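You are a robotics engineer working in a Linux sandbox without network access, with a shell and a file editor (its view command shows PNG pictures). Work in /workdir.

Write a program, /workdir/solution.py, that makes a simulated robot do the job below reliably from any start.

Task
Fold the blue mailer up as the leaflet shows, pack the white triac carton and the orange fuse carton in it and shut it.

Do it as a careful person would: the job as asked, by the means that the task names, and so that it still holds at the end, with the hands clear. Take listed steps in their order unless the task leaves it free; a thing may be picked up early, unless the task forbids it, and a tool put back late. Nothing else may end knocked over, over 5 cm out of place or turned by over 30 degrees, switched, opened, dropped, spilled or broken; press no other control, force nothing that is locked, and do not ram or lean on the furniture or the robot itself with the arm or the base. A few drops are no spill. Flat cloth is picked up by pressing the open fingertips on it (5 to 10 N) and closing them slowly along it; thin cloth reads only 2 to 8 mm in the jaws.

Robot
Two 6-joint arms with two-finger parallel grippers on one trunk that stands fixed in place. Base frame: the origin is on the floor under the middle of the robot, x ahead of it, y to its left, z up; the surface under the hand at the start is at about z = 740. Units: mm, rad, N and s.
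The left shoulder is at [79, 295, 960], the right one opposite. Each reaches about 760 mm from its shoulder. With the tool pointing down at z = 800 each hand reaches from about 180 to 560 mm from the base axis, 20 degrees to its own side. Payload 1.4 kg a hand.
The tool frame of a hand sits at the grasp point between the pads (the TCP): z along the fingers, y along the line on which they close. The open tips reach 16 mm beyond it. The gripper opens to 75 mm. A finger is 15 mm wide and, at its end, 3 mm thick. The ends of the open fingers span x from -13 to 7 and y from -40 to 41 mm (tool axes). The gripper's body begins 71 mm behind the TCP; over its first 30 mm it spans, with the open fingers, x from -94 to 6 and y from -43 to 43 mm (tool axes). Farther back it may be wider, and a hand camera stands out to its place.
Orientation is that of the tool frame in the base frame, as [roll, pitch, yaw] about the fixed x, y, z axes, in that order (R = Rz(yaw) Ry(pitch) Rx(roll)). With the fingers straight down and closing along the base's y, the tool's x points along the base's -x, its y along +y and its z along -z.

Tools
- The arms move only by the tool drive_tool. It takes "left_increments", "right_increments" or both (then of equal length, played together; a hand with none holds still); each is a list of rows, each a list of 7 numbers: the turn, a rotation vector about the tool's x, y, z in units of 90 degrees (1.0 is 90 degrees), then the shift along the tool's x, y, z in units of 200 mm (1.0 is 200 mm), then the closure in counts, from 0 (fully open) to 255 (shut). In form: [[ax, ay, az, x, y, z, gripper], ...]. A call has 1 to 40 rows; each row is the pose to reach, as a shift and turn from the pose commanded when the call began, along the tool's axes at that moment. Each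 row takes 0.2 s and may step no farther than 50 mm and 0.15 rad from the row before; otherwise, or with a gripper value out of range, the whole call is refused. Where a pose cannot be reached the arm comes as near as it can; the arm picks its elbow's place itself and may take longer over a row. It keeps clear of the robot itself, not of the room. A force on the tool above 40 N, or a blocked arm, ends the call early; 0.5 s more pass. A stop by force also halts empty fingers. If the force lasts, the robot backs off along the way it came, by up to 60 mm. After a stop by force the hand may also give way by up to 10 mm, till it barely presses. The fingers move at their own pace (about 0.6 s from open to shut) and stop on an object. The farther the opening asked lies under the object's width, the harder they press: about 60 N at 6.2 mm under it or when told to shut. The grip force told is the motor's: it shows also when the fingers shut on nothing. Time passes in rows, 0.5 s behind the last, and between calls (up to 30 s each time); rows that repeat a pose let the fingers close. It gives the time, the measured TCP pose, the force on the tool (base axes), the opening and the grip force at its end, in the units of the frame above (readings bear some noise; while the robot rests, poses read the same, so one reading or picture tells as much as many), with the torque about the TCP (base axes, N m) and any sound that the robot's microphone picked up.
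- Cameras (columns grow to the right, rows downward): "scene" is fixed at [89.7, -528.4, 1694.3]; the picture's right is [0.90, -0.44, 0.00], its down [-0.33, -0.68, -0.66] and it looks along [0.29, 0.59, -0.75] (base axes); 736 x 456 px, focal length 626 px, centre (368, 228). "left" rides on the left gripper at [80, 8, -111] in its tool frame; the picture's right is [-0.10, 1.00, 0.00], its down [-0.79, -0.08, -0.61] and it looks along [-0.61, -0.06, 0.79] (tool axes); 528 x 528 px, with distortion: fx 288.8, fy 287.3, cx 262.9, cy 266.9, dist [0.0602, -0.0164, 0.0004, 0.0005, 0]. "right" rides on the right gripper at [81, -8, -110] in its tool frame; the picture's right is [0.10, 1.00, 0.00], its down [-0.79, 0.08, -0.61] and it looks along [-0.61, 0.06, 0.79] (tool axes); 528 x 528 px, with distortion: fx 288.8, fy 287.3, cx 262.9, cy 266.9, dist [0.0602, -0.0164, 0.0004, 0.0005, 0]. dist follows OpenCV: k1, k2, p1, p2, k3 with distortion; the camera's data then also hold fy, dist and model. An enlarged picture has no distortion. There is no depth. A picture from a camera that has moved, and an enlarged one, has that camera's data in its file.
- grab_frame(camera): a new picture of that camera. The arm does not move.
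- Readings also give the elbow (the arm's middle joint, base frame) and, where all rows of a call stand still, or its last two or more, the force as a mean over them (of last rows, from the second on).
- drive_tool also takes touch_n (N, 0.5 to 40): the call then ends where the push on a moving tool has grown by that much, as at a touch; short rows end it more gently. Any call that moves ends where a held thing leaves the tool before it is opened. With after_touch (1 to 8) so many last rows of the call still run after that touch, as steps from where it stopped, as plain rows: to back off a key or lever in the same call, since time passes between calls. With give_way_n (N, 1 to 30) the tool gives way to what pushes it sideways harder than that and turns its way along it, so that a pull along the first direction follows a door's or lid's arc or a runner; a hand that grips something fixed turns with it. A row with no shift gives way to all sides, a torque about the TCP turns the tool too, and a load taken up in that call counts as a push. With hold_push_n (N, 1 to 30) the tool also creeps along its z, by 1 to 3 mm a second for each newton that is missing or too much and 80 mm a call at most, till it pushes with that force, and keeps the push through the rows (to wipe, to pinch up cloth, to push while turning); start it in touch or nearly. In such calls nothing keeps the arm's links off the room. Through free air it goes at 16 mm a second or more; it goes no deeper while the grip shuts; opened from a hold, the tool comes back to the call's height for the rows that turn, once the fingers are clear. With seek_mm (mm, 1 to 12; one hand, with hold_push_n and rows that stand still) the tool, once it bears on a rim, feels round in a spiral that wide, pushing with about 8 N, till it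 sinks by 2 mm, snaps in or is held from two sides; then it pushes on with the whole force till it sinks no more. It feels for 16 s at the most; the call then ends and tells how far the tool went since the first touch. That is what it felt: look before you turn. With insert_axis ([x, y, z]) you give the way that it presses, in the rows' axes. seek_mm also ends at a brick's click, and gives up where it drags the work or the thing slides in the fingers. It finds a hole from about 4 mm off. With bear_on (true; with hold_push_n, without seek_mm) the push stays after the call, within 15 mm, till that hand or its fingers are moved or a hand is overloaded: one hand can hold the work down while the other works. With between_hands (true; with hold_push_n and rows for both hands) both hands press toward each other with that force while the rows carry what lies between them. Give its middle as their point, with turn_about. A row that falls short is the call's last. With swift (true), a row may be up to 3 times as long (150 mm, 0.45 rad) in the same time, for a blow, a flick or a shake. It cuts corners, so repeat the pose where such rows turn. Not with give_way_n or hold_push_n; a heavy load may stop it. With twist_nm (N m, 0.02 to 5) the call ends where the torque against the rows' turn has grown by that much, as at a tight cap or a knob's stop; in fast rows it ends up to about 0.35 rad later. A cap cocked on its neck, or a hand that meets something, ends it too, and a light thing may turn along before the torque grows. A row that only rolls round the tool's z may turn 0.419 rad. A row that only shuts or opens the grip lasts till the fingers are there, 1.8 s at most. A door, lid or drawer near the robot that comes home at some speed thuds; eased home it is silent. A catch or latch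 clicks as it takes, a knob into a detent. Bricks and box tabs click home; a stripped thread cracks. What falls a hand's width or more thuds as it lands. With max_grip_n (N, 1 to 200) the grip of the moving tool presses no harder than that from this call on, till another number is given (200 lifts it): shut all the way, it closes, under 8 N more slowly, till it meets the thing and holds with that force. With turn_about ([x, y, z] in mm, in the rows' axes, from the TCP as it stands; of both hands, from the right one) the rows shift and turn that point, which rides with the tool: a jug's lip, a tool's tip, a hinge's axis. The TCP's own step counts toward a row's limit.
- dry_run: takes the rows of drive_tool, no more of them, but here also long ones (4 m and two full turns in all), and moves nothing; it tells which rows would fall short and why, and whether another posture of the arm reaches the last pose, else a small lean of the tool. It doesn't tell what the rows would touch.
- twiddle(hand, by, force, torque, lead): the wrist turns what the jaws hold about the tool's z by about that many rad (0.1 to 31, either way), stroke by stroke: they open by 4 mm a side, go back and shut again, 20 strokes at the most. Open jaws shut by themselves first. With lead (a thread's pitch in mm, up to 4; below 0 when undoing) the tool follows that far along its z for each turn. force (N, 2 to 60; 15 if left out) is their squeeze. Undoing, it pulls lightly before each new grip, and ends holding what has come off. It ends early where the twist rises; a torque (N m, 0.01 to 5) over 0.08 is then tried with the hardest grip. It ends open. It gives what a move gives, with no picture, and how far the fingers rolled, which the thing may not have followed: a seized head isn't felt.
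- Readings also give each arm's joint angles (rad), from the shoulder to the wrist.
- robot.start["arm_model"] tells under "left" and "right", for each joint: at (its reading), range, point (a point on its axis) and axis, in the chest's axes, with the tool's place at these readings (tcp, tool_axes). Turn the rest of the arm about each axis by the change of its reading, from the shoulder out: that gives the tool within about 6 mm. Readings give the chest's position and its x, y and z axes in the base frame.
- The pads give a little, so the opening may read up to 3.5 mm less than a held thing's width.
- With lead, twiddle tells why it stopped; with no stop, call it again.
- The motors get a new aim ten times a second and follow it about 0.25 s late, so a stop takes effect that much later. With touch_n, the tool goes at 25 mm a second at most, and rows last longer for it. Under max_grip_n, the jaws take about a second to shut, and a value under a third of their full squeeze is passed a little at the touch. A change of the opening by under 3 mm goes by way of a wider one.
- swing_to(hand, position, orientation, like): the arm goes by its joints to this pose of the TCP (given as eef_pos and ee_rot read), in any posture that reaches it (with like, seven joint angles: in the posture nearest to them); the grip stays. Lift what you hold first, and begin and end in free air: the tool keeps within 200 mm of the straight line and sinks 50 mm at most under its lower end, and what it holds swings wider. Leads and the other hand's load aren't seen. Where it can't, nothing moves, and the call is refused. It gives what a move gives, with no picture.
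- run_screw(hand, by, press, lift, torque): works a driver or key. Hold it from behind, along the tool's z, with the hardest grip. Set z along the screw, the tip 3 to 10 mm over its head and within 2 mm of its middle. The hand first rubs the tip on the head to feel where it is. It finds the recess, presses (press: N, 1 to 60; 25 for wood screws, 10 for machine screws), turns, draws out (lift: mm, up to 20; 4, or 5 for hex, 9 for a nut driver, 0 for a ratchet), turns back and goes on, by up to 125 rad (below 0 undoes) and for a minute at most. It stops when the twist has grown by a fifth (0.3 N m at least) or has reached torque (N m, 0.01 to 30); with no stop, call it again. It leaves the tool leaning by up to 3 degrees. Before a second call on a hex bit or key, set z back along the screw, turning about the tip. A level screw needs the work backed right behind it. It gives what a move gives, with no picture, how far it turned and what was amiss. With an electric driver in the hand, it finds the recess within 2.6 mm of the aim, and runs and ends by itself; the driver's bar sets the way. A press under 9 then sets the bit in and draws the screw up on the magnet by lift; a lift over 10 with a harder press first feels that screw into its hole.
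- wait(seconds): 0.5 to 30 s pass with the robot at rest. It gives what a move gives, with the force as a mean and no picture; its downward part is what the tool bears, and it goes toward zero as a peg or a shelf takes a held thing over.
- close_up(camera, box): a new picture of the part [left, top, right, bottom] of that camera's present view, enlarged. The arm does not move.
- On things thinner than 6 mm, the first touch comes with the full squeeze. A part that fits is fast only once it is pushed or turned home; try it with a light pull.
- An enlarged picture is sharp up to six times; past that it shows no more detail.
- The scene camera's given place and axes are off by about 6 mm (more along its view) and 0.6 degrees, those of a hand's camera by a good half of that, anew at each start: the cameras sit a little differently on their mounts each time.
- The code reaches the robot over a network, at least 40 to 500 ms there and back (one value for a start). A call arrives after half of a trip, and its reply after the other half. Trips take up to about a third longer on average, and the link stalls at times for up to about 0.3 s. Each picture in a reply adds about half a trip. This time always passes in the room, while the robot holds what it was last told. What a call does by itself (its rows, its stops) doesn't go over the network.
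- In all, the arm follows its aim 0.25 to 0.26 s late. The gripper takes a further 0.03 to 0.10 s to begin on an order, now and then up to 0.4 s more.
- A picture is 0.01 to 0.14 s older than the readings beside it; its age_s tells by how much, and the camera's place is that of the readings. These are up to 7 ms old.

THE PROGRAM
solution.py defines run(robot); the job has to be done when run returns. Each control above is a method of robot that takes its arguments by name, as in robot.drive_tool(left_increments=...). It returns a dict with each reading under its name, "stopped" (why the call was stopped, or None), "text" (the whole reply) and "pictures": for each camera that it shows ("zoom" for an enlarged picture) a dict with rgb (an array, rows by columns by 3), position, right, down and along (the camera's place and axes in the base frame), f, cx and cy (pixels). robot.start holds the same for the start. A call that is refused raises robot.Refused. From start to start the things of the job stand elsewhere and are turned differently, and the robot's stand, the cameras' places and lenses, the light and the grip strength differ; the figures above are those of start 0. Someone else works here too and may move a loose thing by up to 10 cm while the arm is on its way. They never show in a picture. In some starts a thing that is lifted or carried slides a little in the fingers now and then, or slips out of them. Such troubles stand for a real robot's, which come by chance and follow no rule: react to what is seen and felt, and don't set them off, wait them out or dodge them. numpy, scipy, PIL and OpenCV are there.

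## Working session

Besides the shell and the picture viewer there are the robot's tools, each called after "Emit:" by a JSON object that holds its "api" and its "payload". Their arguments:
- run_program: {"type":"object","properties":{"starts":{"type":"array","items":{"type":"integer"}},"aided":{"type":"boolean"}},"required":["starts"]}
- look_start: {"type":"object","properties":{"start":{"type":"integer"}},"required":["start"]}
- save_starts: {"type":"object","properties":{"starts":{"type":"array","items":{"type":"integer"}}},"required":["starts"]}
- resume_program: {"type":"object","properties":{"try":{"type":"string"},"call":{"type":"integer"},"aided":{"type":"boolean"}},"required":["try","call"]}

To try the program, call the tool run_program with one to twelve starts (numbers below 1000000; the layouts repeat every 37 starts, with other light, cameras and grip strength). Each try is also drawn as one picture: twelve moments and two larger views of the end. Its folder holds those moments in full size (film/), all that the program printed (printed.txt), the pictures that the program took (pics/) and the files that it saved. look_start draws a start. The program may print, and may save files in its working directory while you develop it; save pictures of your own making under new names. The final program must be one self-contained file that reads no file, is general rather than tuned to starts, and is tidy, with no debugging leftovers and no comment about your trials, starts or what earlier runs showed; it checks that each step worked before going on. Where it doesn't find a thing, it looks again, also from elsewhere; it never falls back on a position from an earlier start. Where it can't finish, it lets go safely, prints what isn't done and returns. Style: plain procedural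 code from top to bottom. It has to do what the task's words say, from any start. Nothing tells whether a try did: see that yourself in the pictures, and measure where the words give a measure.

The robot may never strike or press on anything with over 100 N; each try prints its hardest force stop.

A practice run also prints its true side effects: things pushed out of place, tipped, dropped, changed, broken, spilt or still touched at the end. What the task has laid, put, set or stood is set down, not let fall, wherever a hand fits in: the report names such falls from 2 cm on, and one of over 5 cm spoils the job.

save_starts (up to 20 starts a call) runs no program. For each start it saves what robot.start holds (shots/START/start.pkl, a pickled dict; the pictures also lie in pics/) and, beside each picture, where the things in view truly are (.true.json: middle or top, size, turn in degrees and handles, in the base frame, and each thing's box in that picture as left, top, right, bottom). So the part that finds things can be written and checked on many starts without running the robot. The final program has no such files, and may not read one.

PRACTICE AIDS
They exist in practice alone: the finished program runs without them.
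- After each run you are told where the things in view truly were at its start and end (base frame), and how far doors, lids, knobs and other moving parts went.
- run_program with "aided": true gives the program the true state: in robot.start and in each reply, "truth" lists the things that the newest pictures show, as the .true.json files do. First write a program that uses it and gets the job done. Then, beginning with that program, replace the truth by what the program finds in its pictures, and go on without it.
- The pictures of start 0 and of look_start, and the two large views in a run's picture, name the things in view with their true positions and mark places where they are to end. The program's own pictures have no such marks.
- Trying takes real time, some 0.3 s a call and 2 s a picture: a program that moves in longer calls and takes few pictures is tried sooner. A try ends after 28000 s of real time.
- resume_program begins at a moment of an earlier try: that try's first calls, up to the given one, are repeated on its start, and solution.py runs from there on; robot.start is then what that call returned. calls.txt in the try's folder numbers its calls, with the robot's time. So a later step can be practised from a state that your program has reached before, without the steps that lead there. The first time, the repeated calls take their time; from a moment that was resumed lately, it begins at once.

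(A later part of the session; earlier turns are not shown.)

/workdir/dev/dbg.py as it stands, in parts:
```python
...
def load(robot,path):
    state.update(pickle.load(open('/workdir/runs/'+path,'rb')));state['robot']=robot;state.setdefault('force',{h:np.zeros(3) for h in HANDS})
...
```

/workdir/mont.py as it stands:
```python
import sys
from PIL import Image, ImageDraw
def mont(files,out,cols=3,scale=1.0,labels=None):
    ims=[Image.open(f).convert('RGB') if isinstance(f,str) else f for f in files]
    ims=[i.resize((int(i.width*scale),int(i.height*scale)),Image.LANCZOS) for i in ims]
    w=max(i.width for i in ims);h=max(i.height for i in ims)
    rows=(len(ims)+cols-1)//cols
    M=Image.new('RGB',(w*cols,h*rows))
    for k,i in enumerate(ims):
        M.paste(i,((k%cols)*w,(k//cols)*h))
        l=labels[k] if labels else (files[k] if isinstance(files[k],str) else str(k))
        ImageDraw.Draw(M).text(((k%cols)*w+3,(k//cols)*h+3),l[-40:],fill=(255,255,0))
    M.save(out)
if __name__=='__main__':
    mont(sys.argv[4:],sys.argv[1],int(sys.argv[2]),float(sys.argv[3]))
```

```bash
cd /workdir; cat dev/mot.py; cat dev/cal0.py dev/dbg.py dev/lib0.py dev/exp.py
```

```text
# ---------------------------------------------------------------- true and read poses of the hands
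# An arm's errors: shift (mm) and tilt of its foot, six joint offsets, then shift and turn of its camera.
ERROR_MEAN = np.array([0, 0, 0, 0, -0.8, 0, 0, 0, 0, 0, 0, 0, 0, 0, 0, 0, 0.0])
ERROR_SPREAD = np.array([7, 2, 2, 0.4, 0.7, 1.0, 0.6, 0.5, 2, 1.5, 2, 3, 3, 3, 0.35, 0.35, 0.35])
LINK_WEIGHTS = ((1, (20, 0, 132), 15.0), (2, (150, 0, 324), 10.0), (3, (265, 0, 290), 5.0), (5, (265, 0, 190), 9.0))
SAG = np.array([0, 0.04, 0.04, 0.28, 0.1, 0])
SLACK = np.array([0, 0.02, 0, 0.15, 0.12, 0])
WIND_UP = np.radians([0.13, 0.03, 0.01, 0.02, 0.05, 0.04])
STICTION = np.radians([0.28, 0.68, 0.52, 0.4, 0.41, 0.4])
STIFFNESS = np.array([80, 80, 80, 11, 11, 11.0])
TIP = np.array([1.5, 0, 16.0])

state = {}


def droop(hand, q):
    """How far each joint bends under the arm's weight (rad)."""
    frames = arm_frames(hand, q)
    torque = np.zeros(6)
    for i in range(1, 5):
        p, a = at(frames[i], JOINT_POINT[i]), frames[i][:3, :3] @ JOINT_AXIS[i]
        for link, centre, weight in LINK_WEIGHTS:
            if link >= i:
                d = at(frames[link], centre) - p
                torque[i] += weight * (a[1] * d[0] - a[0] * d[1]) / 1000
    return np.radians(SAG * torque + SLACK * np.tanh(torque / 0.1))


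def foot_error(hand, e):
    foot = np.array([60, 300 * SIDE[hand], 960.0])
    return frame(foot + e[:3], rx(e[3]) @ ry(e[4])) @ frame(-foot)


def bent_pose(hand, q, e):
    return foot_error(hand, e) @ forward(hand, q + np.radians(e[5:11]))


def true_mount(hand, e):
    return frame(e[11:14]) @ state["mount"][hand] @ twist(np.r_[0, 0, 0, np.radians(e[14:17])])


def bent_joints(hand):
    q = joints_for(hand, read_pose(state["reply"], hand))[0]
    return q + droop(hand, q) - WIND_UP * state["way"][hand]


def true_pose(hand):
    return bent_pose(hand, bent_joints(hand), state["error"][hand])


def motor_joints(hand, T):
    """The joint readings at which the tool truly has the pose T, and their margin to the limits."""
    e = state["error"][hand]
    q, margin = joints_for(hand, inv(foot_error(hand, e)) @ T)
    q = q - np.radians(e[5:11]) - droop(hand, q)
    return q, min(margin, np.min(q - Q_LOW), np.min(Q_HIGH - q))


# ---------------------------------------------------------------- moving
def between(A, B, t):
    """The pose part of the way from A to B, with the fingertips on a straight line."""
    R = A[:3, :3] @ cv2.Rodrigues(t * rotvec(A[:3, :3].T @ B[:3, :3]))[0]
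    return frame((1 - t) * at(A, TIP) + t * at(B, TIP) - R @ TIP, R)


def spread(start, poses, step, turn_step):
    rows = []
    for T in poses:
        n = max(np.linalg.norm(at(T, TIP) - at(start, TIP)) / step,
                np.linalg.norm(rotvec(start[:3, :3].T @ T[:3, :3])) / turn_step, 0.5)
        n = int(np.ceil(n))
        rows += [between(start, T, (k + 1) / n) for k in range(n)]
        start = T
    return rows


def counts(gap):
    return float(np.clip(255 * (1 - gap / 75), 0, 255))


def send(aims, **options):
    """Plays lists of commanded poses, one list for each hand that moves."""
    rows = {hand: [state["command"][hand]] for hand in aims}
    for k in range(max(len(poses) for poses in aims.values())):
        steps = {hand: (rows[hand][-1], poses[min(k, len(poses) - 1)]) for hand, poses in aims.items()}
        n = max(len(spread(A, [B], 42, 0.14)) for A, B in steps.values())
        for hand, (A, B) in steps.items():
            rows[hand] += [between(A, B, (i + 1) / n) for i in range(n)]
    for first in range(1, len(rows[hand]), 40):
        call = {}
        for hand in aims:
            poses = rows[hand][first:first + 40]
            back = inv(state["command"][hand])
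            call[hand + "_increments"] = [
                [*(rotvec((back @ T)[:3, :3]) / (np.pi / 2)).tolist(), *((back @ T)[:3, 3] / 200).tolist(),
                 counts(state["gap"][hand])] for T in poses]
            state["command"][hand] = poses[-1]
        reply = state["reply"] = state["robot"].drive_tool(**call, **options)
        note(reply, aims)
        if reply["stopped"] or "short by" in reply["text"]:
            for hand in aims:
                state["command"][hand] = read_pose(reply, hand)
                state["aim"][hand], state["force"][hand] = true_pose(hand), np.zeros(3)
            return False
    return True


def levers(hand, q):
    """How the fingertips move with each joint (m/rad)."""
    frames = arm_frames(hand, q)
    tip = at(frames[-1] @ TOOL_ZERO, TIP)
    return np.array([np.cross(T[:3, :3] @ a, tip - at(T, p)) for T, p, a in zip(frames, JOINT_POINT, JOINT_AXIS)]) / 1000


def move(speed=150, dwell=1, **paths):
    """Takes the hands through true poses (one or a list for each) at about `speed` mm/s. A pose may come as a pair
    with the force (mailer frame) that the fingertips are to exert there."""
    aims = {}
    for hand, stops in paths.items():
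        rows, T, force = [], state["aim"][hand], state["force"][hand]
        for stop in stops if isinstance(stops, list) else [stops]:
            goal, push = stop if isinstance(stop, tuple) else (stop, (0, 0, 0))
            push = state["mailer"][:3, :3] @ push
            n = max(len(spread(T, [goal], speed * 0.2, min(0.12, speed * 0.002))), int(np.linalg.norm(push - force) / 4))
            rows += [(between(T, goal, t), force + t * (push - force)) for t in np.arange(1, n + 1) / n]
            T, force = goal, push
        last, way, aims[hand] = motor_joints(hand, state["aim"][hand])[0], state["way"][hand], []
        for T, force in rows + rows[-1:] * dwell:
            q, margin = motor_joints(hand, T)
            if margin < 0:
                raise RuntimeError("out of reach: %s %s %s" % (hand, T[:3, 3], np.degrees(q)))
            way = np.clip(way + (q - last) / np.radians(0.12), -1, 1)
            aims[hand].append(forward(hand, q + way * (STICTION + WIND_UP) + levers(hand, q) @ force / STIFFNESS))
            last = q
        state["aim"][hand], state["force"][hand], state["way"][hand] = T, force, way
    return send(aims)


def felt(hand):
    """The force (mailer frame) that the fingertips exert, from how far the joints lag behind their command."""
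    q = joints_for(hand, read_pose(state["reply"], hand))[0]
    lag = joints_for(hand, state["command"][hand])[0] - q - state["way"][hand] * STICTION
    give = levers(hand, q) / STIFFNESS[:, None]
    return state["mailer"][:3, :3].T @ np.linalg.lstsq(give / STICTION[:, None], lag / STICTION, rcond=None)[0]


def swing(hand, T):
    """Takes a hand through free air by its joints."""
    q = motor_joints(hand, T)[0]
    goal = forward(hand, q)
    before = joints_for(hand, read_pose(state["reply"], hand))[0]
    state["reply"] = state["robot"].swing_to(
        hand=hand, position=goal[:3, 3].tolist(), orientation=Rot.from_matrix(goal[:3, :3]).as_euler("xyz").tolist(),
        like=[float(a) for a in to_robot_joints(hand, q)])
    state["command"][hand], state["aim"][hand], state["way"][hand] = goal, T, np.sign(q - before)


def grip(hand, gap, rows=4, **options):
    state["gap"][hand] = gap
    return send({hand: [state["command"][hand]] * rows}, **options)


def pose(tip, down, edge, point=TIP):
    """Tool pose in the base frame from the place of a point of the tool, the way the fingers point and the way
    their straight edge faces, all in the mailer's frame."""
    z = unit(down)
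    x = unit(np.asarray(edge, float) - z * np.dot(edge, z))
    R = np.array([x, np.cross(z, x), z]).T
    return state["mailer"] @ frame(np.asarray(tip, float) - R @ point, R)


def settle(hand, within=0.7, tries=3):
    """Works off what the joints' friction has left between a hand in free air and its aim."""
    goal = motor_joints(hand, state["aim"][hand])[0]
    for _ in range(tries):
        if np.linalg.norm(at(true_pose(hand), TIP) - at(state["aim"][hand], TIP)) < within:
            break
        way = state["way"][hand]
        now = joints_for(hand, read_pose(state["reply"], hand))[0]
        told = joints_for(hand, state["command"][hand])[0]
        miss = goal + way * WIND_UP - now
        off = np.abs(miss) > np.radians([0.05, 0.05, 0.05, 0.1, 0.1, 0.3])
        back = off & (np.sign(miss) != np.sign(told - now))
        told = np.where(back, now + miss + np.sign(miss) * np.minimum(STICTION, np.abs(told - now)), told + miss * off)
        state["way"][hand] = np.where(back, 0, way)
        send({hand: [forward(hand, told)]})


def begin(robot):
    start = robot.start
    state.update(robot=robot, reply=start, views=[], epoch=0)
    state["mount"] = {h: inv(read_pose(start, h)) @ camera_pose(start["pictures"][h]) for h in HANDS}
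    state["error"] = {h: ERROR_MEAN.copy() for h in HANDS}
    state["command"] = {h: read_pose(start, h) for h in HANDS}
    state["way"] = {h: np.zeros(6) for h in HANDS}
    state["force"] = {h: np.zeros(3) for h in HANDS}
    state["gap"] = {h: 75.0 for h in HANDS}
    state["aim"] = {h: true_pose(h) for h in HANDS}
    state["finger fit"] = {}


def picture(camera):
    return state["robot"].grab_frame(camera=camera)["pictures"][camera]


def true_camera(hand):
    return true_pose(hand) @ true_mount(hand, state["error"][hand])


def planar(v):
    return frame((v[0], v[1], TABLE), rz(v[2]))


def planar_values(T):
    return np.array([T[0, 3], T[1, 3], np.degrees(np.arctan2(T[1, 0], T[0, 0]))])


def solve_errors():
    """Fits both arms' errors and the blank's place to all the views of the blank so far."""
    views, n = state["views"], len(ERROR_MEAN)

    def misses(v):
        errors, out = {"left": v[:n], "right": v[n:2 * n]}, []
        for hand, q, seen, weight in views:
            D = inv(bent_pose(hand, q, errors[hand]) @ true_mount(hand, errors[hand])) @ planar(v[2 * n:]) @ inv(seen)
            out.append(weight @ np.r_[D[:3, 3], rotvec(D[:3, :3])])
        for hand in HANDS:
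            out.append((errors[hand] - ERROR_MEAN) / ERROR_SPREAD)
            if hand in state["finger fit"]:
                out.append((errors[hand][11:14] - state["finger fit"][hand]) / 0.25)
        return np.concatenate(out)

    fit = least_squares(misses, np.r_[state["error"]["left"], state["error"]["right"], planar_values(state["mailer"])],
                        loss="soft_l1", f_scale=2, max_nfev=12)
    motors = {h: motor_joints(h, state["aim"][h])[0] for h in HANDS}
    state["error"], state["mailer"] = {"left": fit.x[:n], "right": fit.x[n:2 * n]}, planar(fit.x[2 * n:])
    state["aim"] = {h: bent_pose(h, q + droop(h, q), state["error"][h]) for h, q in motors.items()}
    return np.linalg.norm(fit.fun[:6 * len(views)].reshape(-1, 6), axis=1)


def view_blank(hand):
    pic = picture(hand)
    seen, information, count, share = fit_blank(pic, inv(true_camera(hand)) @ state["mailer"])
    if count > 80 and share > 0.75:
        spread_of_view = np.linalg.inv(information) * 0.3 ** 2 + np.diag([0.35] * 3 + [0.0015] * 3) ** 2
        state["views"].append((hand, bent_joints(hand), seen, np.linalg.cholesky(np.linalg.inv(spread_of_view)).T))
    return pic
def rest_pose(hand):
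    return frame((230,430*SIDE[hand],930),DOWN)
def path_margin(hand,A,B):
    return min(motor_joints(hand,between(A,B,t))[1] for t in np.linspace(0.1,1,10))
def calibrate():
    rng=np.random.default_rng(1)
    for h in HANDS:
        n=0;pics=[]
        while n<9:
            M=state['mailer']
            p=at(M,[rng.uniform(-200,200),rng.uniform(-120,120),rng.uniform(70,150)])
            tilt=rng.normal(0,25,2)
            T=frame(p,rx(tilt[0])@ry(tilt[1])@rz(rng.uniform(-110,110))@DOWN)
            if np.hypot(*tilt)>50: continue
            C=T@state['mount'][h]
            look=at(C,unit([0,-.35,1]))-C[:3,3]
            if look[2]>-0.4: continue
            hit=at(inv(M),C[:3,3]+look*(740-C[2,3])/look[2])
            if abs(hit[0])>130 or abs(hit[1]-30)>110 or p[0]<230 or at(T,(-44,0,-166))[0]<260: continue
            if path_margin(h,state['aim'][h],T)<0.08: continue
            move(**{h:T}); pics.append(view_blank(h)); n+=1
            if n in (1,3): solve_errors()
        sh,q=fit_mount(pics[0],state['mount'][h],np.percentile([p['rgb'].max(-1) for p in pics],80,axis=0))
        state['finger fit'][h]=sh
        print(h,sh,q,solve_errors())
        move(**{h:frame((0,0,60))@state['aim'][h]})
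        swing(h,rest_pose(h))
    print(state['error'],planar_values(state['mailer']))
import pickle, time, os
from PIL import Image
np.set_printoptions(precision=1,suppress=True,linewidth=180)
LOG=[]
def note(reply,aims):
    for h in aims: LOG.append((h,reply['time_s'],joints_for(h,state['command'][h])[0],joints_for(h,read_pose(reply,h))[0],reply[h+'_ft_force'],reply[h+'_moment'],reply[h+'_joint angles']))
    pickle.dump(LOG,open('log.pkl','wb'))
    t=reply['text']
    ex=[l for l in t.split('\n') if not l.startswith(('time_s','left_','right_','chest','left joints','right joints'))]
    if ex or reply['stopped']: print('   NOTE',reply['stopped'],ex)
def truth(n,r=None):
    return next((t for t in (r or state['reply']).get('truth',[]) if t['name']==n),None)
TRU={}
def angles(r):
    return ' '.join('%s=%.1f'%(t['name'][12:].replace('left ','L').replace('right ','R').replace(' wall',''),t['now']) for t in r.get('truth',[]) if 'now' in t and 'mailer' in t['name'] and abs(t['now'])>0.15)
def show(tag,*hands,pt=TIP):
    s='%s #%d '%(tag,state['robot']._n) if hasattr(state['robot'],'_n') else tag
    for h in hands:
        Mi=inv(state['mailer']);T=true_pose(h);tip=at(Mi@T,pt);aim=at(Mi@state['aim'][h],pt)
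        s+=' %s tip %s off %s F %s gap %.1f'%(h[0],tip,tip-aim,felt(h),state['reply'][h+'_finger_gap'])
    print(s,angles(state['reply']))
NS=[0]
def snap(tag,P=(0,0,30),half=170):
    p=state.setdefault('scene0',None) or state['robot'].start['pictures']['scene']
    c=at(inv(camera_pose(p))@state['mailer'],P); uv=project(p,c); w=half*p['f']/c[2]
    r=state['robot'].close_up(camera='scene',box=[int(uv[0]-w*1.6),int(uv[1]-w),int(uv[0]+w*1.6),int(uv[1]+w)])
    NS[0]+=1
    im=np.clip(r['pictures']['zoom']['rgb']*state.get('gain',1.4),0,255).astype(np.uint8)
    Image.fromarray(im).save('s%02d_%s.png'%(NS[0],tag.replace(' ','_')))
    t=truth('blue mailer',r)
    print('  snap',tag,angles(r),t and (t['centre'],t['yaw'],t['tilt']))
    return r
def hsnap(h,tag):
    r=state['robot'].grab_frame(camera=h);NS[0]+=1
    Image.fromarray(r['pictures'][h]['rgb']).save('s%02d_%s.png'%(NS[0],tag.replace(' ','_')));print('  hsnap',tag,angles(r))
    return r
def save(tag):
    pickle.dump({k:v for k,v in state.items() if k!='robot'},open('state_%s.pkl'%tag,'wb'));print('SAVED',tag,'time',state['reply']['time_s'])
def load(robot,path):
    state.update(pickle.load(open('/workdir/runs/'+path,'rb')));state['robot']=robot;state.setdefault('force',{h:np.zeros(3) for h in HANDS})
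def resync():
    r=state['robot'].grab_frame(camera='scene');t=truth('blue mailer',r)
    state['mailer']=planar([*t['centre'][:2],t['yaw']]);print('  mailer',t['centre'],t['yaw'],t['tilt'])
def sd(a): return np.sin(np.radians(a))
def cd(a): return np.cos(np.radians(a))
def lean(tip,u,e,yaw,roll,tilt,point):
    u=np.array(u,float);e=np.array(e,float);z=np.array([0,0,-1.])
    x=e*cd(yaw)-u*sd(yaw)
    x,z=x*cd(roll)+z*sd(roll),z*cd(roll)-x*sd(roll)
    R=turn(np.cross([0,0,-1],u),tilt)
    return pose(tip,R@z,R@x,point)
def scoop(h,p,u,e,N=3.5,gap=60):
    p,u,up=np.array([*p,0.]),np.array(u,float),np.array([0,0,1.])
    P=np.array([-4,-np.sign(np.dot(np.cross([0,0,-1],e),u))*gap/2,16])
    def L(a,z,roll,tilt,n=0,fz=0,yaw=6): return (lean(p+a*u+z*up,u,e,yaw,roll,tilt,P),n*u+fz*up)
    move(**{h:[L(-12,40,-3,10),L(-12,8,-3,10)]})
    move(speed=20,**{h:[L(-10,0,-3,10,0,-1.5),L(-3,0,-3,10,1.5,-1.5),L(1,0,-3,10,N,-1.5)]});show('edge',h,pt=P)
    move(speed=40,**{h:[L(1,11,-3,10,N)]});show('up',h,pt=P)
    move(speed=60,**{h:[L(1,12,27,16,N),L(2,13,27,35,N,0,0)]});show('tilt',h,pt=P)
    move(speed=40,**{h:[L(14,24,27,35,1,0,0)]});show('on',h,pt=P)
    hsnap(h,'on')
    move(speed=100,**{h:[L(-15,20,10,20,0,0,0),L(-15,50,10,20,0,0,0)]})
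def run(robot):
    load(robot,'020_start0/state_hold.pkl')
    u=np.array([1,0,0.]);e=(0,-1,0);P=np.array([-4,30,16.])
    def A(a,r=106): return lean((-93.3-r*cd(a),0,1.45+r*sd(a)),u,e,0,27,35,P)
    T=lean((-206.2,0,24),u,e,0,27,35,P)
    state['aim']['left']=T;state['command']['left']=read_pose(robot.start,'left');state['reply']=robot.start
    swing_=robot.drive_tool(left_increments=[[0,0,0,0,0,0,counts(60)]])
    now=12
    def go(a):
        nonlocal now
        move(speed=80,left=[A(b) for b in np.linspace(now,a,2+int(abs(a-now)/8))[1:]]);now=a
        show('a%d'%a,'left',pt=P);r=robot.grab_frame(camera='left');print('      ',angles(r))
    for a in (20,30,40,5,50,70,10,70,90,20):
        go(a)
    for k in range(2):
        robot.wait(seconds=15);hsnap('left','later')
    for a in (90,105,90,60,30):
        go(a)
    snap('end',(-100,0,40),130)
```

```bash
cd /workdir; cat dev/vis.py; cat dev/check.py; cat build.sh last.sh
```

```text
# ---------------------------------------------------------------- seeing the flat blank and the fingers
def sample(image, uv):
    return cv2.remap(image, uv[..., 0].astype(np.float32), uv[..., 1].astype(np.float32), cv2.INTER_LINEAR,
                     borderMode=cv2.BORDER_CONSTANT, borderValue=(np.nan,) * 4)


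def along_edges(corners, step, closed=True):
    """Evenly spread points on a polyline, with the direction of the line at each."""
    corners = np.array(corners, float)
    points, ways = [], []
    for a, b in list(zip(corners, np.roll(corners, -1, 0)))[:None if closed else -1]:
        n = int(np.linalg.norm(b - a) / step + 0.3)
        points += [a + (b - a) * (k + 0.5) / n for k in range(n)]
        ways += [unit(b - a)] * n if n else []
    return np.array(points), np.array(ways)


def blank_raster(scale):
    """The flat blank as a mask, and the function that gives the mask's pixels for points of the blank."""
    def pixels(P):
        return np.round((np.array(P)[..., :2] + (250, 170)) * scale).astype(np.int32)

    mask = np.zeros((int(500 * scale),) * 2, np.uint8)
    for panel in PANELS.values():
        cv2.fillPoly(mask, [pixels(panel[3])], 1)
    for slot in SLOTS:
        cv2.fillPoly(mask, [pixels(slot)], 0)
    return mask, pixels


def blank_outline():
    """Points on the top of the flat blank's free edges, with their outward normals."""
    mask, pixels = blank_raster(4)
    points, normals = [], []
    for outline in [panel[3] for panel in PANELS.values()] + SLOTS:
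        for p, way in zip(*along_edges(outline, 4.5)):
            for n in (np.array([way[1], -way[0]]), np.array([-way[1], way[0]])):
                u, v = pixels([p + n * d for d in (-1.2, 1.2, 2.5, 3.6)]).T
                if mask[v[0], u[0]] and not mask[v[1:], u[1:]].any():
                    points.append([*p, CARD])
                    normals.append([*n, 0])
    return np.array(points), np.array(normals)


BLANK_POINTS, BLANK_NORMALS = blank_outline()


def edge_lines(pic, seen, points, ways, outward):
    """Pixels of edge points and the picture's normals there, on the side that `outward` points to."""
    uv = project(pic, at(seen, points))
    t = project(pic, at(seen, points + 0.5 * ways)) - uv
    n = unit(np.stack([t[:, 1], -t[:, 0]], -1) + 1e-9)
    out = project(pic, at(seen, points + 0.5 * outward)) - uv
    return uv, n * np.where(np.sum(n * out, -1) < 0, -1, 1)[:, None]


def best_offsets(score, offsets):
    """Place and height of each row's peak."""
    score = np.nan_to_num(score)
    rows, i = np.arange(len(score)), np.clip(score.argmax(1), 1, score.shape[1] - 2)
    a, b, c = score[rows, i - 1], score[rows, i], score[rows, i + 1]
    return offsets[i] + (offsets[1] - offsets[0]) * np.clip(0.5 * (a - c) / np.minimum(a - 2 * b + c, -1e-6), -1, 1), b


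def fit_blank(pic, seen, reaches=(40, 30, 20, 12, 8, 5, 4, 3)):
    """Refines the flat blank's pose in the camera's frame. Gives it with its information matrix,
    the number of edge points that fit and their share of those found."""
    rgb = cv2.GaussianBlur(pic["rgb"].astype(np.float32), (0, 0), 0.6)
    for reach in reaches:
        uv, n = edge_lines(pic, seen, BLANK_POINTS, np.cross([0, 0, 1], BLANK_NORMALS), BLANK_NORMALS)
        s = np.arange(-reach - 3, reach + 3.1, 0.5)
        c = sample(rgb, uv[:, None] + n[:, None] * s[:, None])
        excess, light = c[..., 2] - c[..., 0], c.max(-1)
        blue = excess / (c[..., 2] + c[..., 0] + 20)
        score = ((excess[:, 5:-7] - excess[:, 7:-5]) * (blue[:, :-12] > 0.12) * (blue[:, 12:] < 0.1)
                 * (light[:, 12:] > 0.6 * light[:, :-12]) * np.exp(-(s[6:-6] / reach) ** 2 / 2))
        offset, height = best_offsets(score, s[6:-6])
        ok = (height > 5) & (at(seen, BLANK_POINTS)[:, 2] > 20)
        if ok.sum() < 30:
            return seen, np.zeros((6, 6)), 0, 0.0
        goal = (uv + n * offset[:, None])[ok]

        def miss(v):
            return np.sum((project(pic, at(twist(v) @ seen, BLANK_POINTS[ok])) - goal) * n[ok], -1)

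        fit = least_squares(lambda v: np.r_[miss(v), v[:3] * reach / 300], np.zeros(6), loss="cauchy",
                            f_scale=max(0.5, reach / 8), x_scale=[1, 1, 1, 0.005, 0.005, 0.005])
        seen = twist(fit.x) @ seen
    good = np.abs(fit.fun[:-3]) < 1
    return seen, fit.jac.T @ fit.jac, int(good.sum()), float(good.mean())


def fit_mount(pic, mount, image):
    """The hand camera's true place in the tool frame, from the outline of the open fingers in `image`."""
    points, ways, outward = [], [], []
    for s in (-1, 1):
        for line, out in (([(7, 23.3, -52), (7, 7.0, -13), (7, 1.8, 16)], (0, 1, 0)),
                          ([(7, 1.8, 15.8), (7, 0.8, 15.8)], (0, 0, 1)),
                          ([(7, 0.8, 16), (-4, 0, 16), (-20, 0.4, -1), (-43, 2.2, -25)], (0, -1, 0))):
            p, way = along_edges((np.array(line) + (0, 37.5, 0)) * (1, s, 1), 0.6 if out[2] else 2.5, False)
            points, ways, outward = points + [p], ways + [way], outward + [np.tile(np.array(out) * (1, s, 1), (len(p), 1))]
    points, ways, outward = np.vstack(points), np.vstack(ways), np.vstack(outward)
    image = cv2.GaussianBlur(np.minimum(image, np.percentile(image[150:260], 30)).astype(np.float32), (0, 0), 0.7)
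    shift = np.zeros(3)
    for reach in (20, 14, 8, 4, 3):
        uv, n = edge_lines(pic, inv(frame(shift) @ mount), points, ways, outward)
        s = np.arange(-reach - 1, reach + 1.1, 0.5)
        c = sample(image, uv[:, None] + n[:, None] * s[:, None])
        offset, height = best_offsets(c[:, 4:] - c[:, :-4], s[2:-2])
        ok = height > 0.4 * np.median(height)
        goal = (uv + n * offset[:, None])[ok]
        fit = least_squares(
            lambda v: np.sum((project(pic, at(inv(frame(v) @ mount), points[ok])) - goal) * n[ok], -1),
            shift, loss="cauchy", f_scale=max(0.5, reach / 8))
        shift = fit.x
    return shift, float(np.mean(np.abs(fit.fun) < 1))
# offline reach / clearance checker (development only)
exec(open('/workdir/dev/geo.py').read())
np.set_printoptions(precision=0,suppress=True,linewidth=170)
TIP=np.array([1.5,0,16.])
def seg(a,b,r=0,step=7):
    a,b=np.array(a,float),np.array(b,float);n=max(2,int(np.linalg.norm(b-a)/step)+1)
    return [(*(a+(b-a)*t),r) for t in np.linspace(0,1,n)]
def poly(P,r=0): return [p for a,b in zip(P,P[1:]) for p in seg(a,b,r)]
_G={}
def gripper(gap):
    if gap in _G: return _G[gap]
    f=[]
    for s in (-1,1):
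        g=gap/2
        for line in ([(7,0,16),(7,0,-63)],[(7,1.8,16),(7,7,-13),(7,23.3,-52),(7,23.3,-63)],
                     [(-4,0,16),(-43,2,-25),(-72,2,-45),(-94,2,-51),(-94,2,-63)],[(-4,1.8,16),(-12,7,-13),(-30,23,-52),(-94,12,-58)],[(-43,6,-25),(-30,23,-52)]):
            f+=poly([(x,s*(g+y),z) for x,y,z in line])
    b=[]
    for z in (-63,-87): b+=poly([(6,-43,z),(6,43,z),(-95,43,z),(-95,-43,z),(6,-43,z)])
    b+=seg((-44,0,-100),(-44,0,-166),29,15)
    c=seg((-16,0,-120),(70,0,-120),9,12)+[(86,0,-120,24)]
    _G[gap]=(np.array(f),np.array(b),np.array(c));return _G[gap]
def body(hand,T,gap):
    q,m=joints_for(hand,T);fr=arm_frames(hand,q)
    parts={}
    for n,p in zip(('finger','rails','cam'),gripper(gap)): parts[n]=np.c_[at(T,p[:,:3]),p[:,3]]
    parts['wrist']=np.array(seg(at(fr[3],(235,0,250)),at(fr[3],(310,0,250)),31,15)+seg(at(fr[3],(300,0,250)),at(fr[3],(265,0,324)),30,15)+seg(at(fr[2],(265,0,324)),at(fr[2],(20,0,324)),33,25))
    return parts,q,m
def poly_dist(P,outline):
    O=np.array(outline,float);A,B=O,np.roll(O,-1,0);d=B-A
    t=np.clip(((P[:,None,:2]-A)*d).sum(-1)/np.maximum((d*d).sum(-1),1e-9),0,1)
    e=np.linalg.norm(P[:,None,:2]-A-t[...,None]*d,axis=-1).min(1)
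    y=P[:,None,1];cross=((A[:,1]>y)!=(B[:,1]>y))&(P[:,None,0]<A[:,0]+(y-A[:,1])*d[:,0]/np.where(d[:,1]==0,1e-9,d[:,1]))
    e[cross.sum(1)%2==1]=0
    return np.hypot(e,np.maximum(np.abs(P[:,2]-CARD/2)-CARD/2,0))
def short(n): return n.replace('left ','L').replace('right ','R').replace(' ','')
def clear(M,hand,Tm,gap,angles,touch=(),near=22):
    """clearances of one hand; Tm in the mailer frame; the part of the fingers within `near` of the tips may touch `touch`"""
    T=M@Tm;parts,q,m=body(hand,T,gap);out={'joint':m*100}
    fr=panel_frames(angles);Mi=inv(M)
    for pn,P in parts.items():
        Q=at(Mi,P[:,:3]);r=P[:,3]
        tipish=(gripper(gap)[0][:,2]>16-near) if pn=='finger' else np.zeros(len(P),bool)
        for n,F in fr.items():
            d=poly_dist(at(inv(F),Q),PANELS[n][3])-r
            if n in touch:
                if pn=='finger': d=np.where(tipish,99,d+6)
            elif abs(F[2,2]-1)<1e-6 and abs(F[2,3])<1e-6: continue
            out[pn+'-'+short(n)]=d.min()
        out[pn+'-table']=np.where(tipish,99,Q[:,2]-r-3).min()
        dx=P[:,0]-165;dz=P[:,2]-858
        out[pn+'-guard']=(np.where((dx>0)&(dz>0),np.hypot(dx,dz),np.maximum(dx,dz))-r*0.7).min()
    return out,parts,q
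def apart(pa,pb):
    A=np.vstack(list(pa.values()))[::2];B=np.vstack(list(pb.values()))[::2]
    return (np.linalg.norm(A[:,None,:3]-B[None,:,:3],axis=-1)-A[:,None,3]-B[None,:,3]).min()-25
def tool(hand,tip,out,front,spin,point=TIP):
    s=-SIDE[hand]
    z=-unit((s*np.tan(np.radians(out)),-np.tan(np.radians(front)),1))
    e=np.array([s*np.sin(np.radians(spin)),-np.cos(np.radians(spin)),0]);x=unit(e-z*(e@z))
    R=np.array([x,np.cross(z,x),z]).T
    return frame(np.asarray(tip,float)-R@point,R)
PLACES=[frame((cx,cy,740),rz(yaw)) for cx,cy,yaw in ((368,72,-90),(392,72,-90),(368,155,-90),(392,155,-90))]
def worst(hands,angles,places=PLACES):
    """hands: list of (hand,Tm,gap,touch)"""
    W={}
    for M in places:
        ps=[]
        for hand,Tm,gap,touch in hands:
            o,p,q=clear(M,hand,Tm,gap,angles,touch);ps.append(p)
            for k,v in o.items(): W[hand[0]+':'+k]=min(W.get(hand[0]+':'+k,999),v)
        if len(ps)==2: W['arms']=min(W.get('arms',999),apart(*ps))
    return sorted(W.items(),key=lambda kv:kv[1])
def report(tag,hands,angles,n=3):
    print('%-14s'%tag,'  '.join('%s %.0f'%kv for kv in worst(hands,angles)[:n]))
def on(panel,x,y,angles,off=0):
    return at(panel_frames(angles)[panel],(x,y,-off))
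def search(make,angles,x0,spread=(12,12,25),n=120,cap=18,pull=0.03,seed=0):
    rng=np.random.default_rng(seed);x0=np.array(x0,float)
    def f(x):
        v=np.array([k[1] for k in worst(make(x),angles)]);return -np.log(np.exp(-np.minimum(v,cap+15)/3).sum()+np.exp(-cap/3))*3-pull*np.linalg.norm(x-x0)
    x,b=x0,f(x0)
    for i in range(n):
        y=x+rng.normal(0,1,len(x))*spread*(1-i/n*0.85);v=f(y)
        if v>b: x,b=y,v
    return np.round(x)
#!/bin/bash
cd /workdir; cat dev/geo.py dev/vis.py dev/mot.py dev/dbg.py dev/cal0.py dev/lib0.py dev/exp.py > solution.py; python3 -c "import solution"
#!/bin/bash
# montage of the newest run's snaps
cd /workdir; d=${3:-$(ls -dt runs/*/ | head -1)}; date +%H:%M; echo $d; python3 mont.py /tmp/m1.png ${1:-4} ${2:-0.6} $d/s[0-9]*.png
```

View /workdir/start0/pics/000_scene.png

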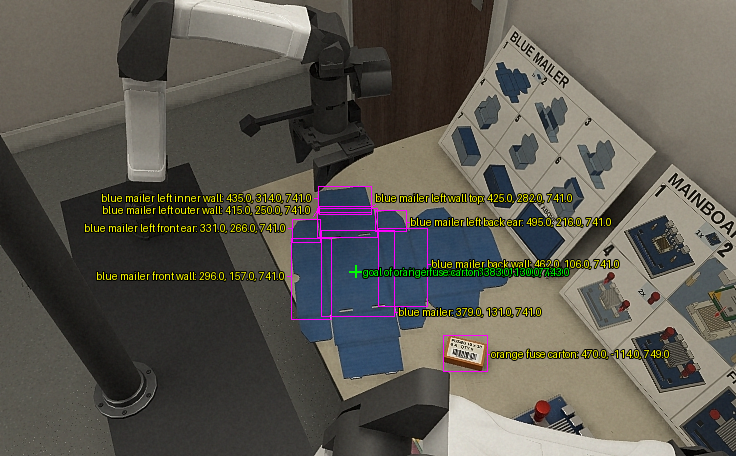

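```bash
cd /workdir; ls runs; ls runs/021*; ls pics | head; cat runs/021*/printed.txt | tail -50; cat shots/0/pics/000_scene.true.json | head -c 3000
```

```text
002_start0
003_start0
004_start0
004_start1
004_start8
005_start8
006_start8
007_start8
008_start8
009_start8
010_start8
011_start0
012_start0
013_start0
014_start0
015_start0
016_start0
017_start0
018_start0
019_start0
020_start0
021_start0
calls.txt
film
film.png
log.pkl
pics
printed.txt
s01_later.png
s02_later.png
s03_end.png
solution.py
a20 #3  l tip [-196.1    1.2   41.1] off [-3.2  1.2  3.4] F [ 0.6  0.6 -0.2] gap 60.1 Linner=9.6 Lwall top=10.5 Louter=15.3
       Linner=9.6 Lwall top=10.5 Louter=15.3
a30 #5  l tip [-186.     2.    57.7] off [-0.9  2.   3.2] F [-0.   0.9 -0.2] gap 60.1 Linner=10.2 Lwall top=11.1 Louter=23.8
       Linner=10.2 Lwall top=11.1 Louter=23.8
a40 #7  l tip [-173.8    2.    72.6] off [0.7 2.  3. ] F [-0.4  0.5  0.2] gap 60.1 Linner=10.0 Lwall top=11.0 Louter=33.0
       Linner=10.0 Lwall top=11.0 Louter=33.0
a5 #9  l tip [-194.1    4.4   17.7] off [4.8 4.4 7.1] F [-1.5  0.1  0.1] gap 59.9 Linner=2.7 Lwall top=2.8 Louter=17.0
       Linner=2.7 Lwall top=2.8 Louter=17.0
a50 #11  l tip [-153.6   -1.2   86.5] off [ 7.8 -1.2  3.8] F [-1.8  0.4  0.5] gap 60.1 Linner=5.5 Lwall top=6.4 Louter=50.3
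       Linner=5.5 Lwall top=6.4 Louter=50.3
a70 #13  l tip [-123.8   -0.1  107. ] off [ 5.8 -0.1  5.9] F [-0.8  1.7 -1.1] gap 59.9 Linner=5.1 Lwall top=5.9 Louter=70.5
       Linner=5.1 Lwall top=5.9 Louter=70.5
a10 #15  l tip [-185.5   -0.6   26.4] off [12.2 -0.6  6.5] F [-2.6 -0.2  0.4] gap 59.9 Linner=1.4 Lwall top=1.3 Louter=32.3
       Linner=1.4 Lwall top=1.3 Louter=32.3
a70 #17  l tip [-122.1   -1.8  106.1] off [ 7.4 -1.8  5. ] F [-1.6  0.3  0.4] gap 59.9 Linner=3.1 Lwall top=4.0 Louter=72.9
       Linner=3.1 Lwall top=4.0 Louter=72.9
a90 #19  l tip [-85.4  -0.4 113.5] off [ 7.9 -0.4  6.1] F [-1.8  0.2  0.1] gap 59.9 Linner=3.3 Lwall top=4.0 Louter=93.0
       Linner=3.3 Lwall top=4.0 Louter=93.1
a20 #21  l tip [-182.2   -0.    42.6] off [10.7 -0.   4.9] F [-2.2  0.3 -0.4] gap 59.9 Linner=1.4 Lwall top=1.4 Louter=43.8
       Linner=1.4 Lwall top=1.4 Louter=43.8
  hsnap later Linner=1.4 Lwall top=1.3 Louter=43.8
  hsnap later Linner=1.3 Lwall top=1.3 Louter=43.8
a90 #27  l tip [-86.9  -0.2 115.4] off [ 6.4 -0.2  8. ] F [-0.9  1.3 -0.9] gap 59.9 Linner=2.9 Lwall top=3.5 Louter=92.5
       Linner=2.9 Lwall top=3.5 Louter=92.5
   NOTE None ['left hand out of reach, approached as far as the arm can: row 2 (row 2: the arm would meet the other arm; short by 16.0 mm and 0.0 rad)']
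a105 #29  l tip [-73.7  -0.5 115.4] off [0. 0. 0.] F [-0.8 -0.9  1.4] gap 59.9 Linner=3.0 Lwall top=3.7 Louter=99.0
       Linner=3.0 Lwall top=3.7 Louter=99.0
a90 #31  l tip [-91.   -1.1 106.3] off [ 2.3 -1.1 -1.2] F [-1.3 -1.6  1.7] gap 59.9 Linner=2.9 Lwall top=3.5 Louter=91.3
       Linner=2.9 Lwall top=3.5 Louter=91.3
a60 #33  l tip [-143.9   -0.2   93.1] off [ 2.4 -0.2 -0.2] F [-0.8 -0.7  1. ] gap 59.9 Linner=2.0 Lwall top=2.1 Louter=60.6
       Linner=2.0 Lwall top=2.1 Louter=60.6
a30 #35  l tip [-181.2   -1.2   53.8] off [ 3.9 -1.2 -0.7] F [-1.1 -0.8  1.4] gap 59.9 Linner=1.4 Lwall top=1.4 Louter=50.0
       Linner=1.4 Lwall top=1.4 Louter=50.0
  snap end Linner=1.4 Lwall top=1.4 Louter=50.0 ([379.0, 131.0, 741.0], -107.0, 0)
{"time_s": 0.0, "things": [{"name": "blue mailer", "centre": [379.0, 131.0, 741.0], "size": [186.0, 113.0, 3.0], "yaw": -107.0, "tilt": 0, "foot_top_z": [740.0, 743.0], "box": [321, 230, 394, 316]}, {"name": "blue mailer inside", "top": [383.0, 130.0, 743.0], "size": [142.0, 86.0], "yaw": -107.0}, {"name": "orange fuse carton", "centre": [470.0, -114.0, 749.0], "size": [66.0, 44.0, 18.0], "yaw": -42.0, "tilt": 0, "foot_top_z": [740.0, 758.0], "box": [443, 335, 487, 371]}, {"name": "blue mailer left front ear", "centre": [331.0, 266.0, 741.0], "handles": [[340.0, 284.0, 741.0]], "moves": "turns", "axis": [0.96, -0.29, 0.0], "pivot": [321.0, 243.0, 741.0], "now": -0.0, "shut_open": [90.0, 0.0], "box": [292, 219, 320, 242]}, {"name": "cartridge fuse", "centre": [369.0, -580.0, 751.0], "size": [38.0, 10.0, 10.0], "yaw": -90.0, "tilt": 6, "foot_top_z": [745.0, 756.0]}, {"name": "blue mailer front wall", "centre": [296.0, 157.0, 741.0], "moves": "turns", "axis": [0.29, 0.96, 0.0], "pivot": [325.0, 148.0, 741.0], "now": 0.0, "shut_open": [90.0, 0.0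], "box": [291, 238, 331, 319]}, {"name": "cartridge fuse", "centre": [413.0, -580.0, 751.0], "size": [38.0, 10.0, 10.0], "yaw": -90.0, "tilt": 6, "foot_top_z": [745.0, 756.0]}, {"name": "fuse rest", "centre": [390.0, -580.0, 745.0], "size": [30.0, 75.0, 10.0], "yaw": -90.0, "tilt": 0, "foot_top_z": [740.0, 750.0]}, {"name": "scrap tray", "centre": [335.0, -405.0, 751.0], "size": [90.0, 75.0, 22.0], "yaw": -90.0, "tilt": 0, "foot_top_z": [740.0, 762.0]}, {"name": "blue mailer left outer wall", "centre": [415.0, 250.0, 741.0], "moves": "turns", "axis": [0.96, -0.29, 0.0], "pivot": [406.0, 221.0, 741.0], "now": -0.0, "shut_open": [90.0, 0.0], "box": [317, 208, 377, 237]}, {"name": "blue mailer left wall top", "centre": [425.0, 282.0, 741.0], "moves": "turns", "axis": [0.96, -0.29, 0.0], "pivot": [424.0, 279.0, 741.0], "now": 0.0, "shut_open": [90.0, 0.0], "box": [319, 206, 371, 214]}, {"name": "ring choke", "centre": [365.0, -650.0, 746.0], "size": [26.0, 25.0, 13.0], "yaw": -90.0, "tilt": 0, "foot_top_z": [740.0, 753.0]}, {"name": "blue mailer left inner wall", "centre": [435.0, 314.0, 741.0], "handles": [[442.0, 335.0, 741.0]], "moves": "turns", "axis": [0.96, -0.29, 0.0], "pivot": [426.0, 285.0, 741.0], "now": 0.0, "shut_open": [90.0, 0.0], "box": [318, 186, 371, 212]}, {"name": "blue mailer left back ear", "centre": [495.0, 216.0, 741.0], "handles": [[497.0, 236.0, 741.0]], "moves": "turns", "axis": [0.96, -0.29, 0.0], "pivot": [489.0, 192.0, 741.0], "now": 0.0, "shut_open": [90.0, 0.0], "box": [375, 210, 406, 231]}, {"name": "ring choke", "centre": [425.0, -650.0, 746.0], "size": [26.0, 25.0, 13.0], "yaw": -90.0, "tilt": 0, "foot_top_z": [740.0, 753.0]}, {"name": "blue mailer back wall", "centre": [462.0, 106.0, 741.0], "moves": "turns", "axis": [-0.29, -0.96, 0.0], "pivot":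 [433.0, 115.0, 741.0], "now": -0.0, "shut_open": [90.0, 0.0], "box": [378, 228, 427, 306]}]}
```

```bash
cd /workdir; for d in runs/00[2-9]* runs/01[0-2]*; do echo $d $(ls $d | tr '\n' ' ' | cut -c1-200); ls $d/pics | grep png | wc -l; done; ls runs/002_start0/pics runs/003_start0/pics
```

```text
runs/002_start0 calls.txt film film.png pics printed.txt solution.py z0.png z1.png z2.png z3.png z4.png z5.png
9
runs/003_start0 calls.txt film film.png log.pkl pics printed.txt solution.py
18
runs/004_start0 calls.txt film film.png log.pkl pics printed.txt solution.py
75
runs/004_start1 calls.txt film film.png log.pkl pics printed.txt solution.py
75
runs/004_start8 calls.txt film film.png log.pkl pics printed.txt solution.py
75
runs/005_start8 calls.txt film film.png log.pkl pics printed.txt solution.py
21
runs/006_start8 calls.txt film film.png pics printed.txt s01_hold.png solution.py state_cal.pkl state_hold.pkl
22
runs/007_start8 calls.txt film film.png pics printed.txt solution.py
3
runs/008_start8 calls.txt film film.png log.pkl pics printed.txt solution.py
3
runs/009_start8 calls.txt film film.png pics printed.txt s01_down.png s02_pushed.png s03_a2.png s04_a5.png s05_a10.png s06_a20.png s07_a30.png solution.py state_lift.pkl
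8
runs/010_start8 calls.txt film film.png pics printed.txt s01_down.png s02_pushed.png s03_a2.png s04_a5.png s05_a10.png s06_a20.png s07_a30.png solution.py state_lift.pkl
8
runs/011_start0 calls.txt film film.png pics printed.txt solution.py
10
runs/012_start0 calls.txt film film.png pics printed.txt s01_hold.png s02_pushed.png s03_z2.png s04_z6.png s05_z12.png s06_off.png s07_pushed.png s08_z2.png s09_z6.png s10_z12.png s11_off.png s12_pushed.png s13_z2.pn
37
runs/002_start0/pics:
000_left.json
000_left.png
000_right.json
000_right.png
000_scene.json
000_scene.png
001_zoom.json
001_zoom.png
002_zoom.json
002_zoom.png
003_zoom.json
003_zoom.png
004_zoom.json
004_zoom.png
005_zoom.json
005_zoom.png
006_zoom.json
006_zoom.png

runs/003_start0/pics:
000_left.json
000_left.png
000_right.json
000_right.png
000_scene.json
000_scene.png
002_zoom.json
002_zoom.png
003_zoom.json
003_zoom.png
004_zoom.json
004_zoom.png
005_zoom.json
005_zoom.png
006_zoom.json
006_zoom.png
007_zoom.json
007_zoom.png
008_zoom.json
008_zoom.png
010_left.json
010_left.png
013_left.json
013_left.png
015_left.json
015_left.png
017_left.json
017_left.png
020_left.json
020_left.png
022_left.json
022_left.png
025_left.json
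025_left.png
027_left.json
027_left.png
```

```bash
cd /workdir; python3 mont.py /tmp/m1.png 3 0.7 runs/002_start0/z*.png
```

```text
(no output)
```

View /tmp/m1.png

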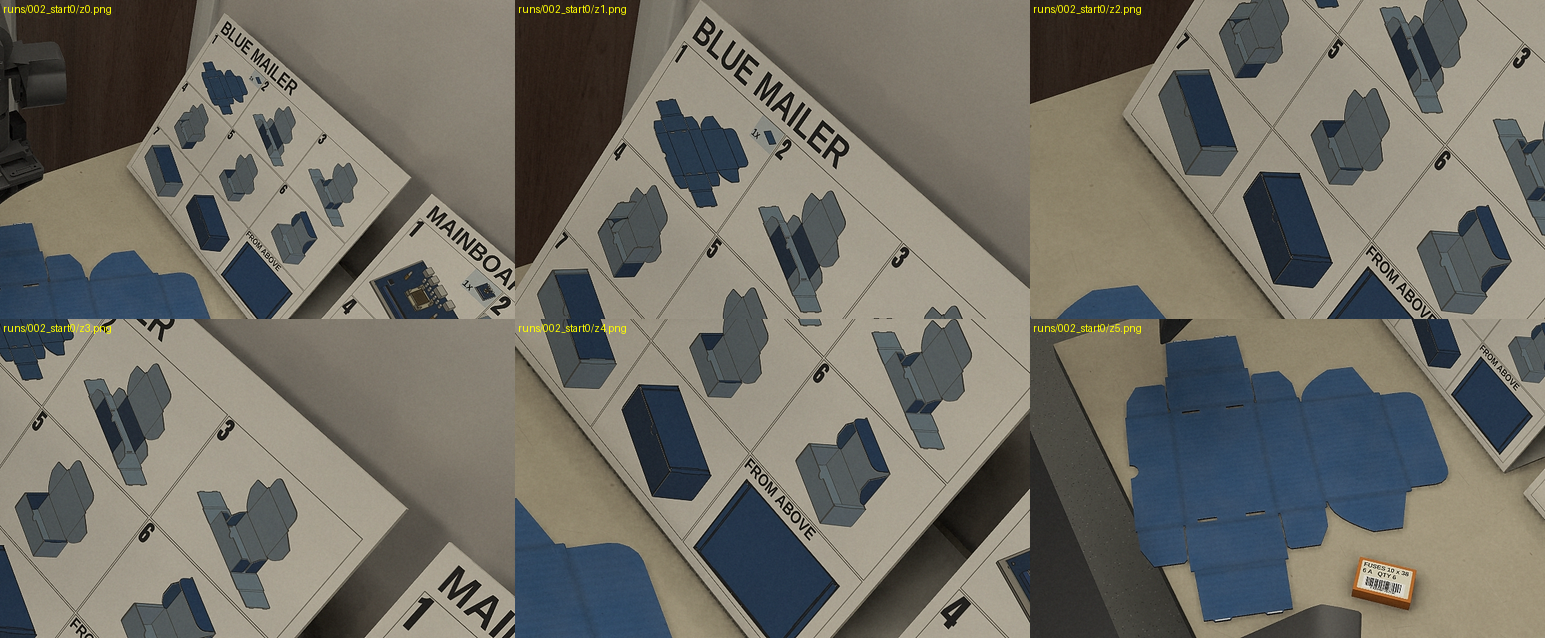

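```bash
cd /workdir; python3 - <<'E'
import json
for n in range(20):
    T=json.load(open(f'shots/{n}/pics/000_scene.true.json'))['things']
    d={t['name']:t for t in T}
    for c in ('left','right'):
        for t in json.load(open(f'shots/{n}/pics/000_{c}.true.json'))['things']: d.setdefault(t['name'],t)
    f=lambda k: (d[k]['centre'][:2],d[k]['yaw']) if k in d else None
    print(n,f('blue mailer'),'W',f('white triac carton'),'O',f('orange fuse carton'),'|',sorted({(k,int(v['centre'][0]),int(v['centre'][1])) for k,v in d.items() if 'centre' in v and 'mailer' not in k and 'carton' not in k and v['centre'][1]>-420}))
E
```

```text
0 ([379.0, 131.0], -107.0) W None O ([470.0, -114.0], -42.0) | [('scrap tray', 335, -405)]
1 ([400.0, 34.0], -110.0) W ([378.0, -233.0], -153.0) O ([561.0, -236.0], -49.0) | [('chip stand', 335, -325), ('scorched processor', 335, -325)]
2 ([368.0, 98.0], -85.0) W ([603.0, -196.0], 68.0) O ([418.0, -261.0], 35.0) | [('chip stand', 335, -325), ('scorched processor', 335, -325)]
3 ([392.0, 69.0], -108.0) W ([323.0, -235.0], -163.0) O ([423.0, -233.0], 35.0) | []
4 ([475.0, 79.0], -51.0) W ([632.0, -191.0], 2.0) O ([458.0, -148.0], 18.0) | [('scorched processor', 435, -325)]
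5 ([368.0, 197.0], -80.0) W ([314.0, -40.0], 117.0) O ([589.0, 28.0], -171.0) | [('red thumb nut', 503, -320), ('scrap tray', 335, -355)]
6 ([362.0, 169.0], -89.0) W ([530.0, -71.0], -101.0) O ([431.0, -131.0], -103.0) | [('red thumb nut', 503, -370), ('scrap tray', 335, -405)]
7 ([334.0, 206.0], -95.0) W ([323.0, -107.0], -31.0) O ([479.0, -70.0], 49.0) | [('finned cooler', 503, -320), ('red thumb nut', 503, -370), ('scrap tray', 335, -405)]
8 ([296.0, 40.0], -97.0) W ([394.0, -252.0], -95.0) O ([291.0, -244.0], 77.0) | [('chip stand', 285, -325), ('red thumb nut', 453, -370), ('scorched processor', 285, -325)]
9 ([396.0, 77.0], -65.0) W ([496.0, -202.0], 170.0) O ([618.0, -65.0], 93.0) | []
10 ([403.0, 125.0], -101.0) W ([602.0, -236.0], -163.0) O ([494.0, -170.0], 103.0) | []
11 ([490.0, 36.0], -123.0) W ([525.0, -308.0], 157.0) O ([621.0, -211.0], -34.0) | [('chip stand', 435, -375), ('scorched processor', 435, -375)]
12 ([373.0, 213.0], -107.0) W ([450.0, -176.0], -105.0) O ([554.0, -33.0], -46.0) | [('chip stand', 335, -225), ('finned cooler', 503, -320), ('red thumb nut', 503, -370), ('scorched processor', 335, -225), ('scrap tray', 335, -405)]
13 ([394.0, 131.0], -93.0) W ([532.0, -106.0], 108.0) O ([369.0, -143.0], -178.0) | []
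14 ([353.0, 217.0], -89.0) W ([314.0, -62.0], -84.0) O ([563.0, -55.0], 113.0) | [('scrap tray', 335, -355)]
15 ([395.0, 89.0], -86.0) W ([431.0, -225.0], -122.0) O ([676.0, -140.0], 146.0) | []
16 ([344.0, 189.0], -91.0) W ([406.0, -176.0], -93.0) O ([537.0, -52.0], 33.0) | [('red thumb nut', 503, -370), ('scrap tray', 335, -405)]
17 ([445.0, 59.0], -83.0) W ([737.0, -190.0], -68.0) O ([563.0, -239.0], 164.0) | []
18 ([444.0, 114.0], -94.0) W ([422.0, -176.0], -90.0) O ([607.0, -224.0], -84.0) | []
19 ([389.0, 195.0], -80.0) W ([512.0, -124.0], 123.0) O ([358.0, -125.0], -51.0) | [('red thumb nut', 503, -370), ('scrap tray', 335, -405)]
```

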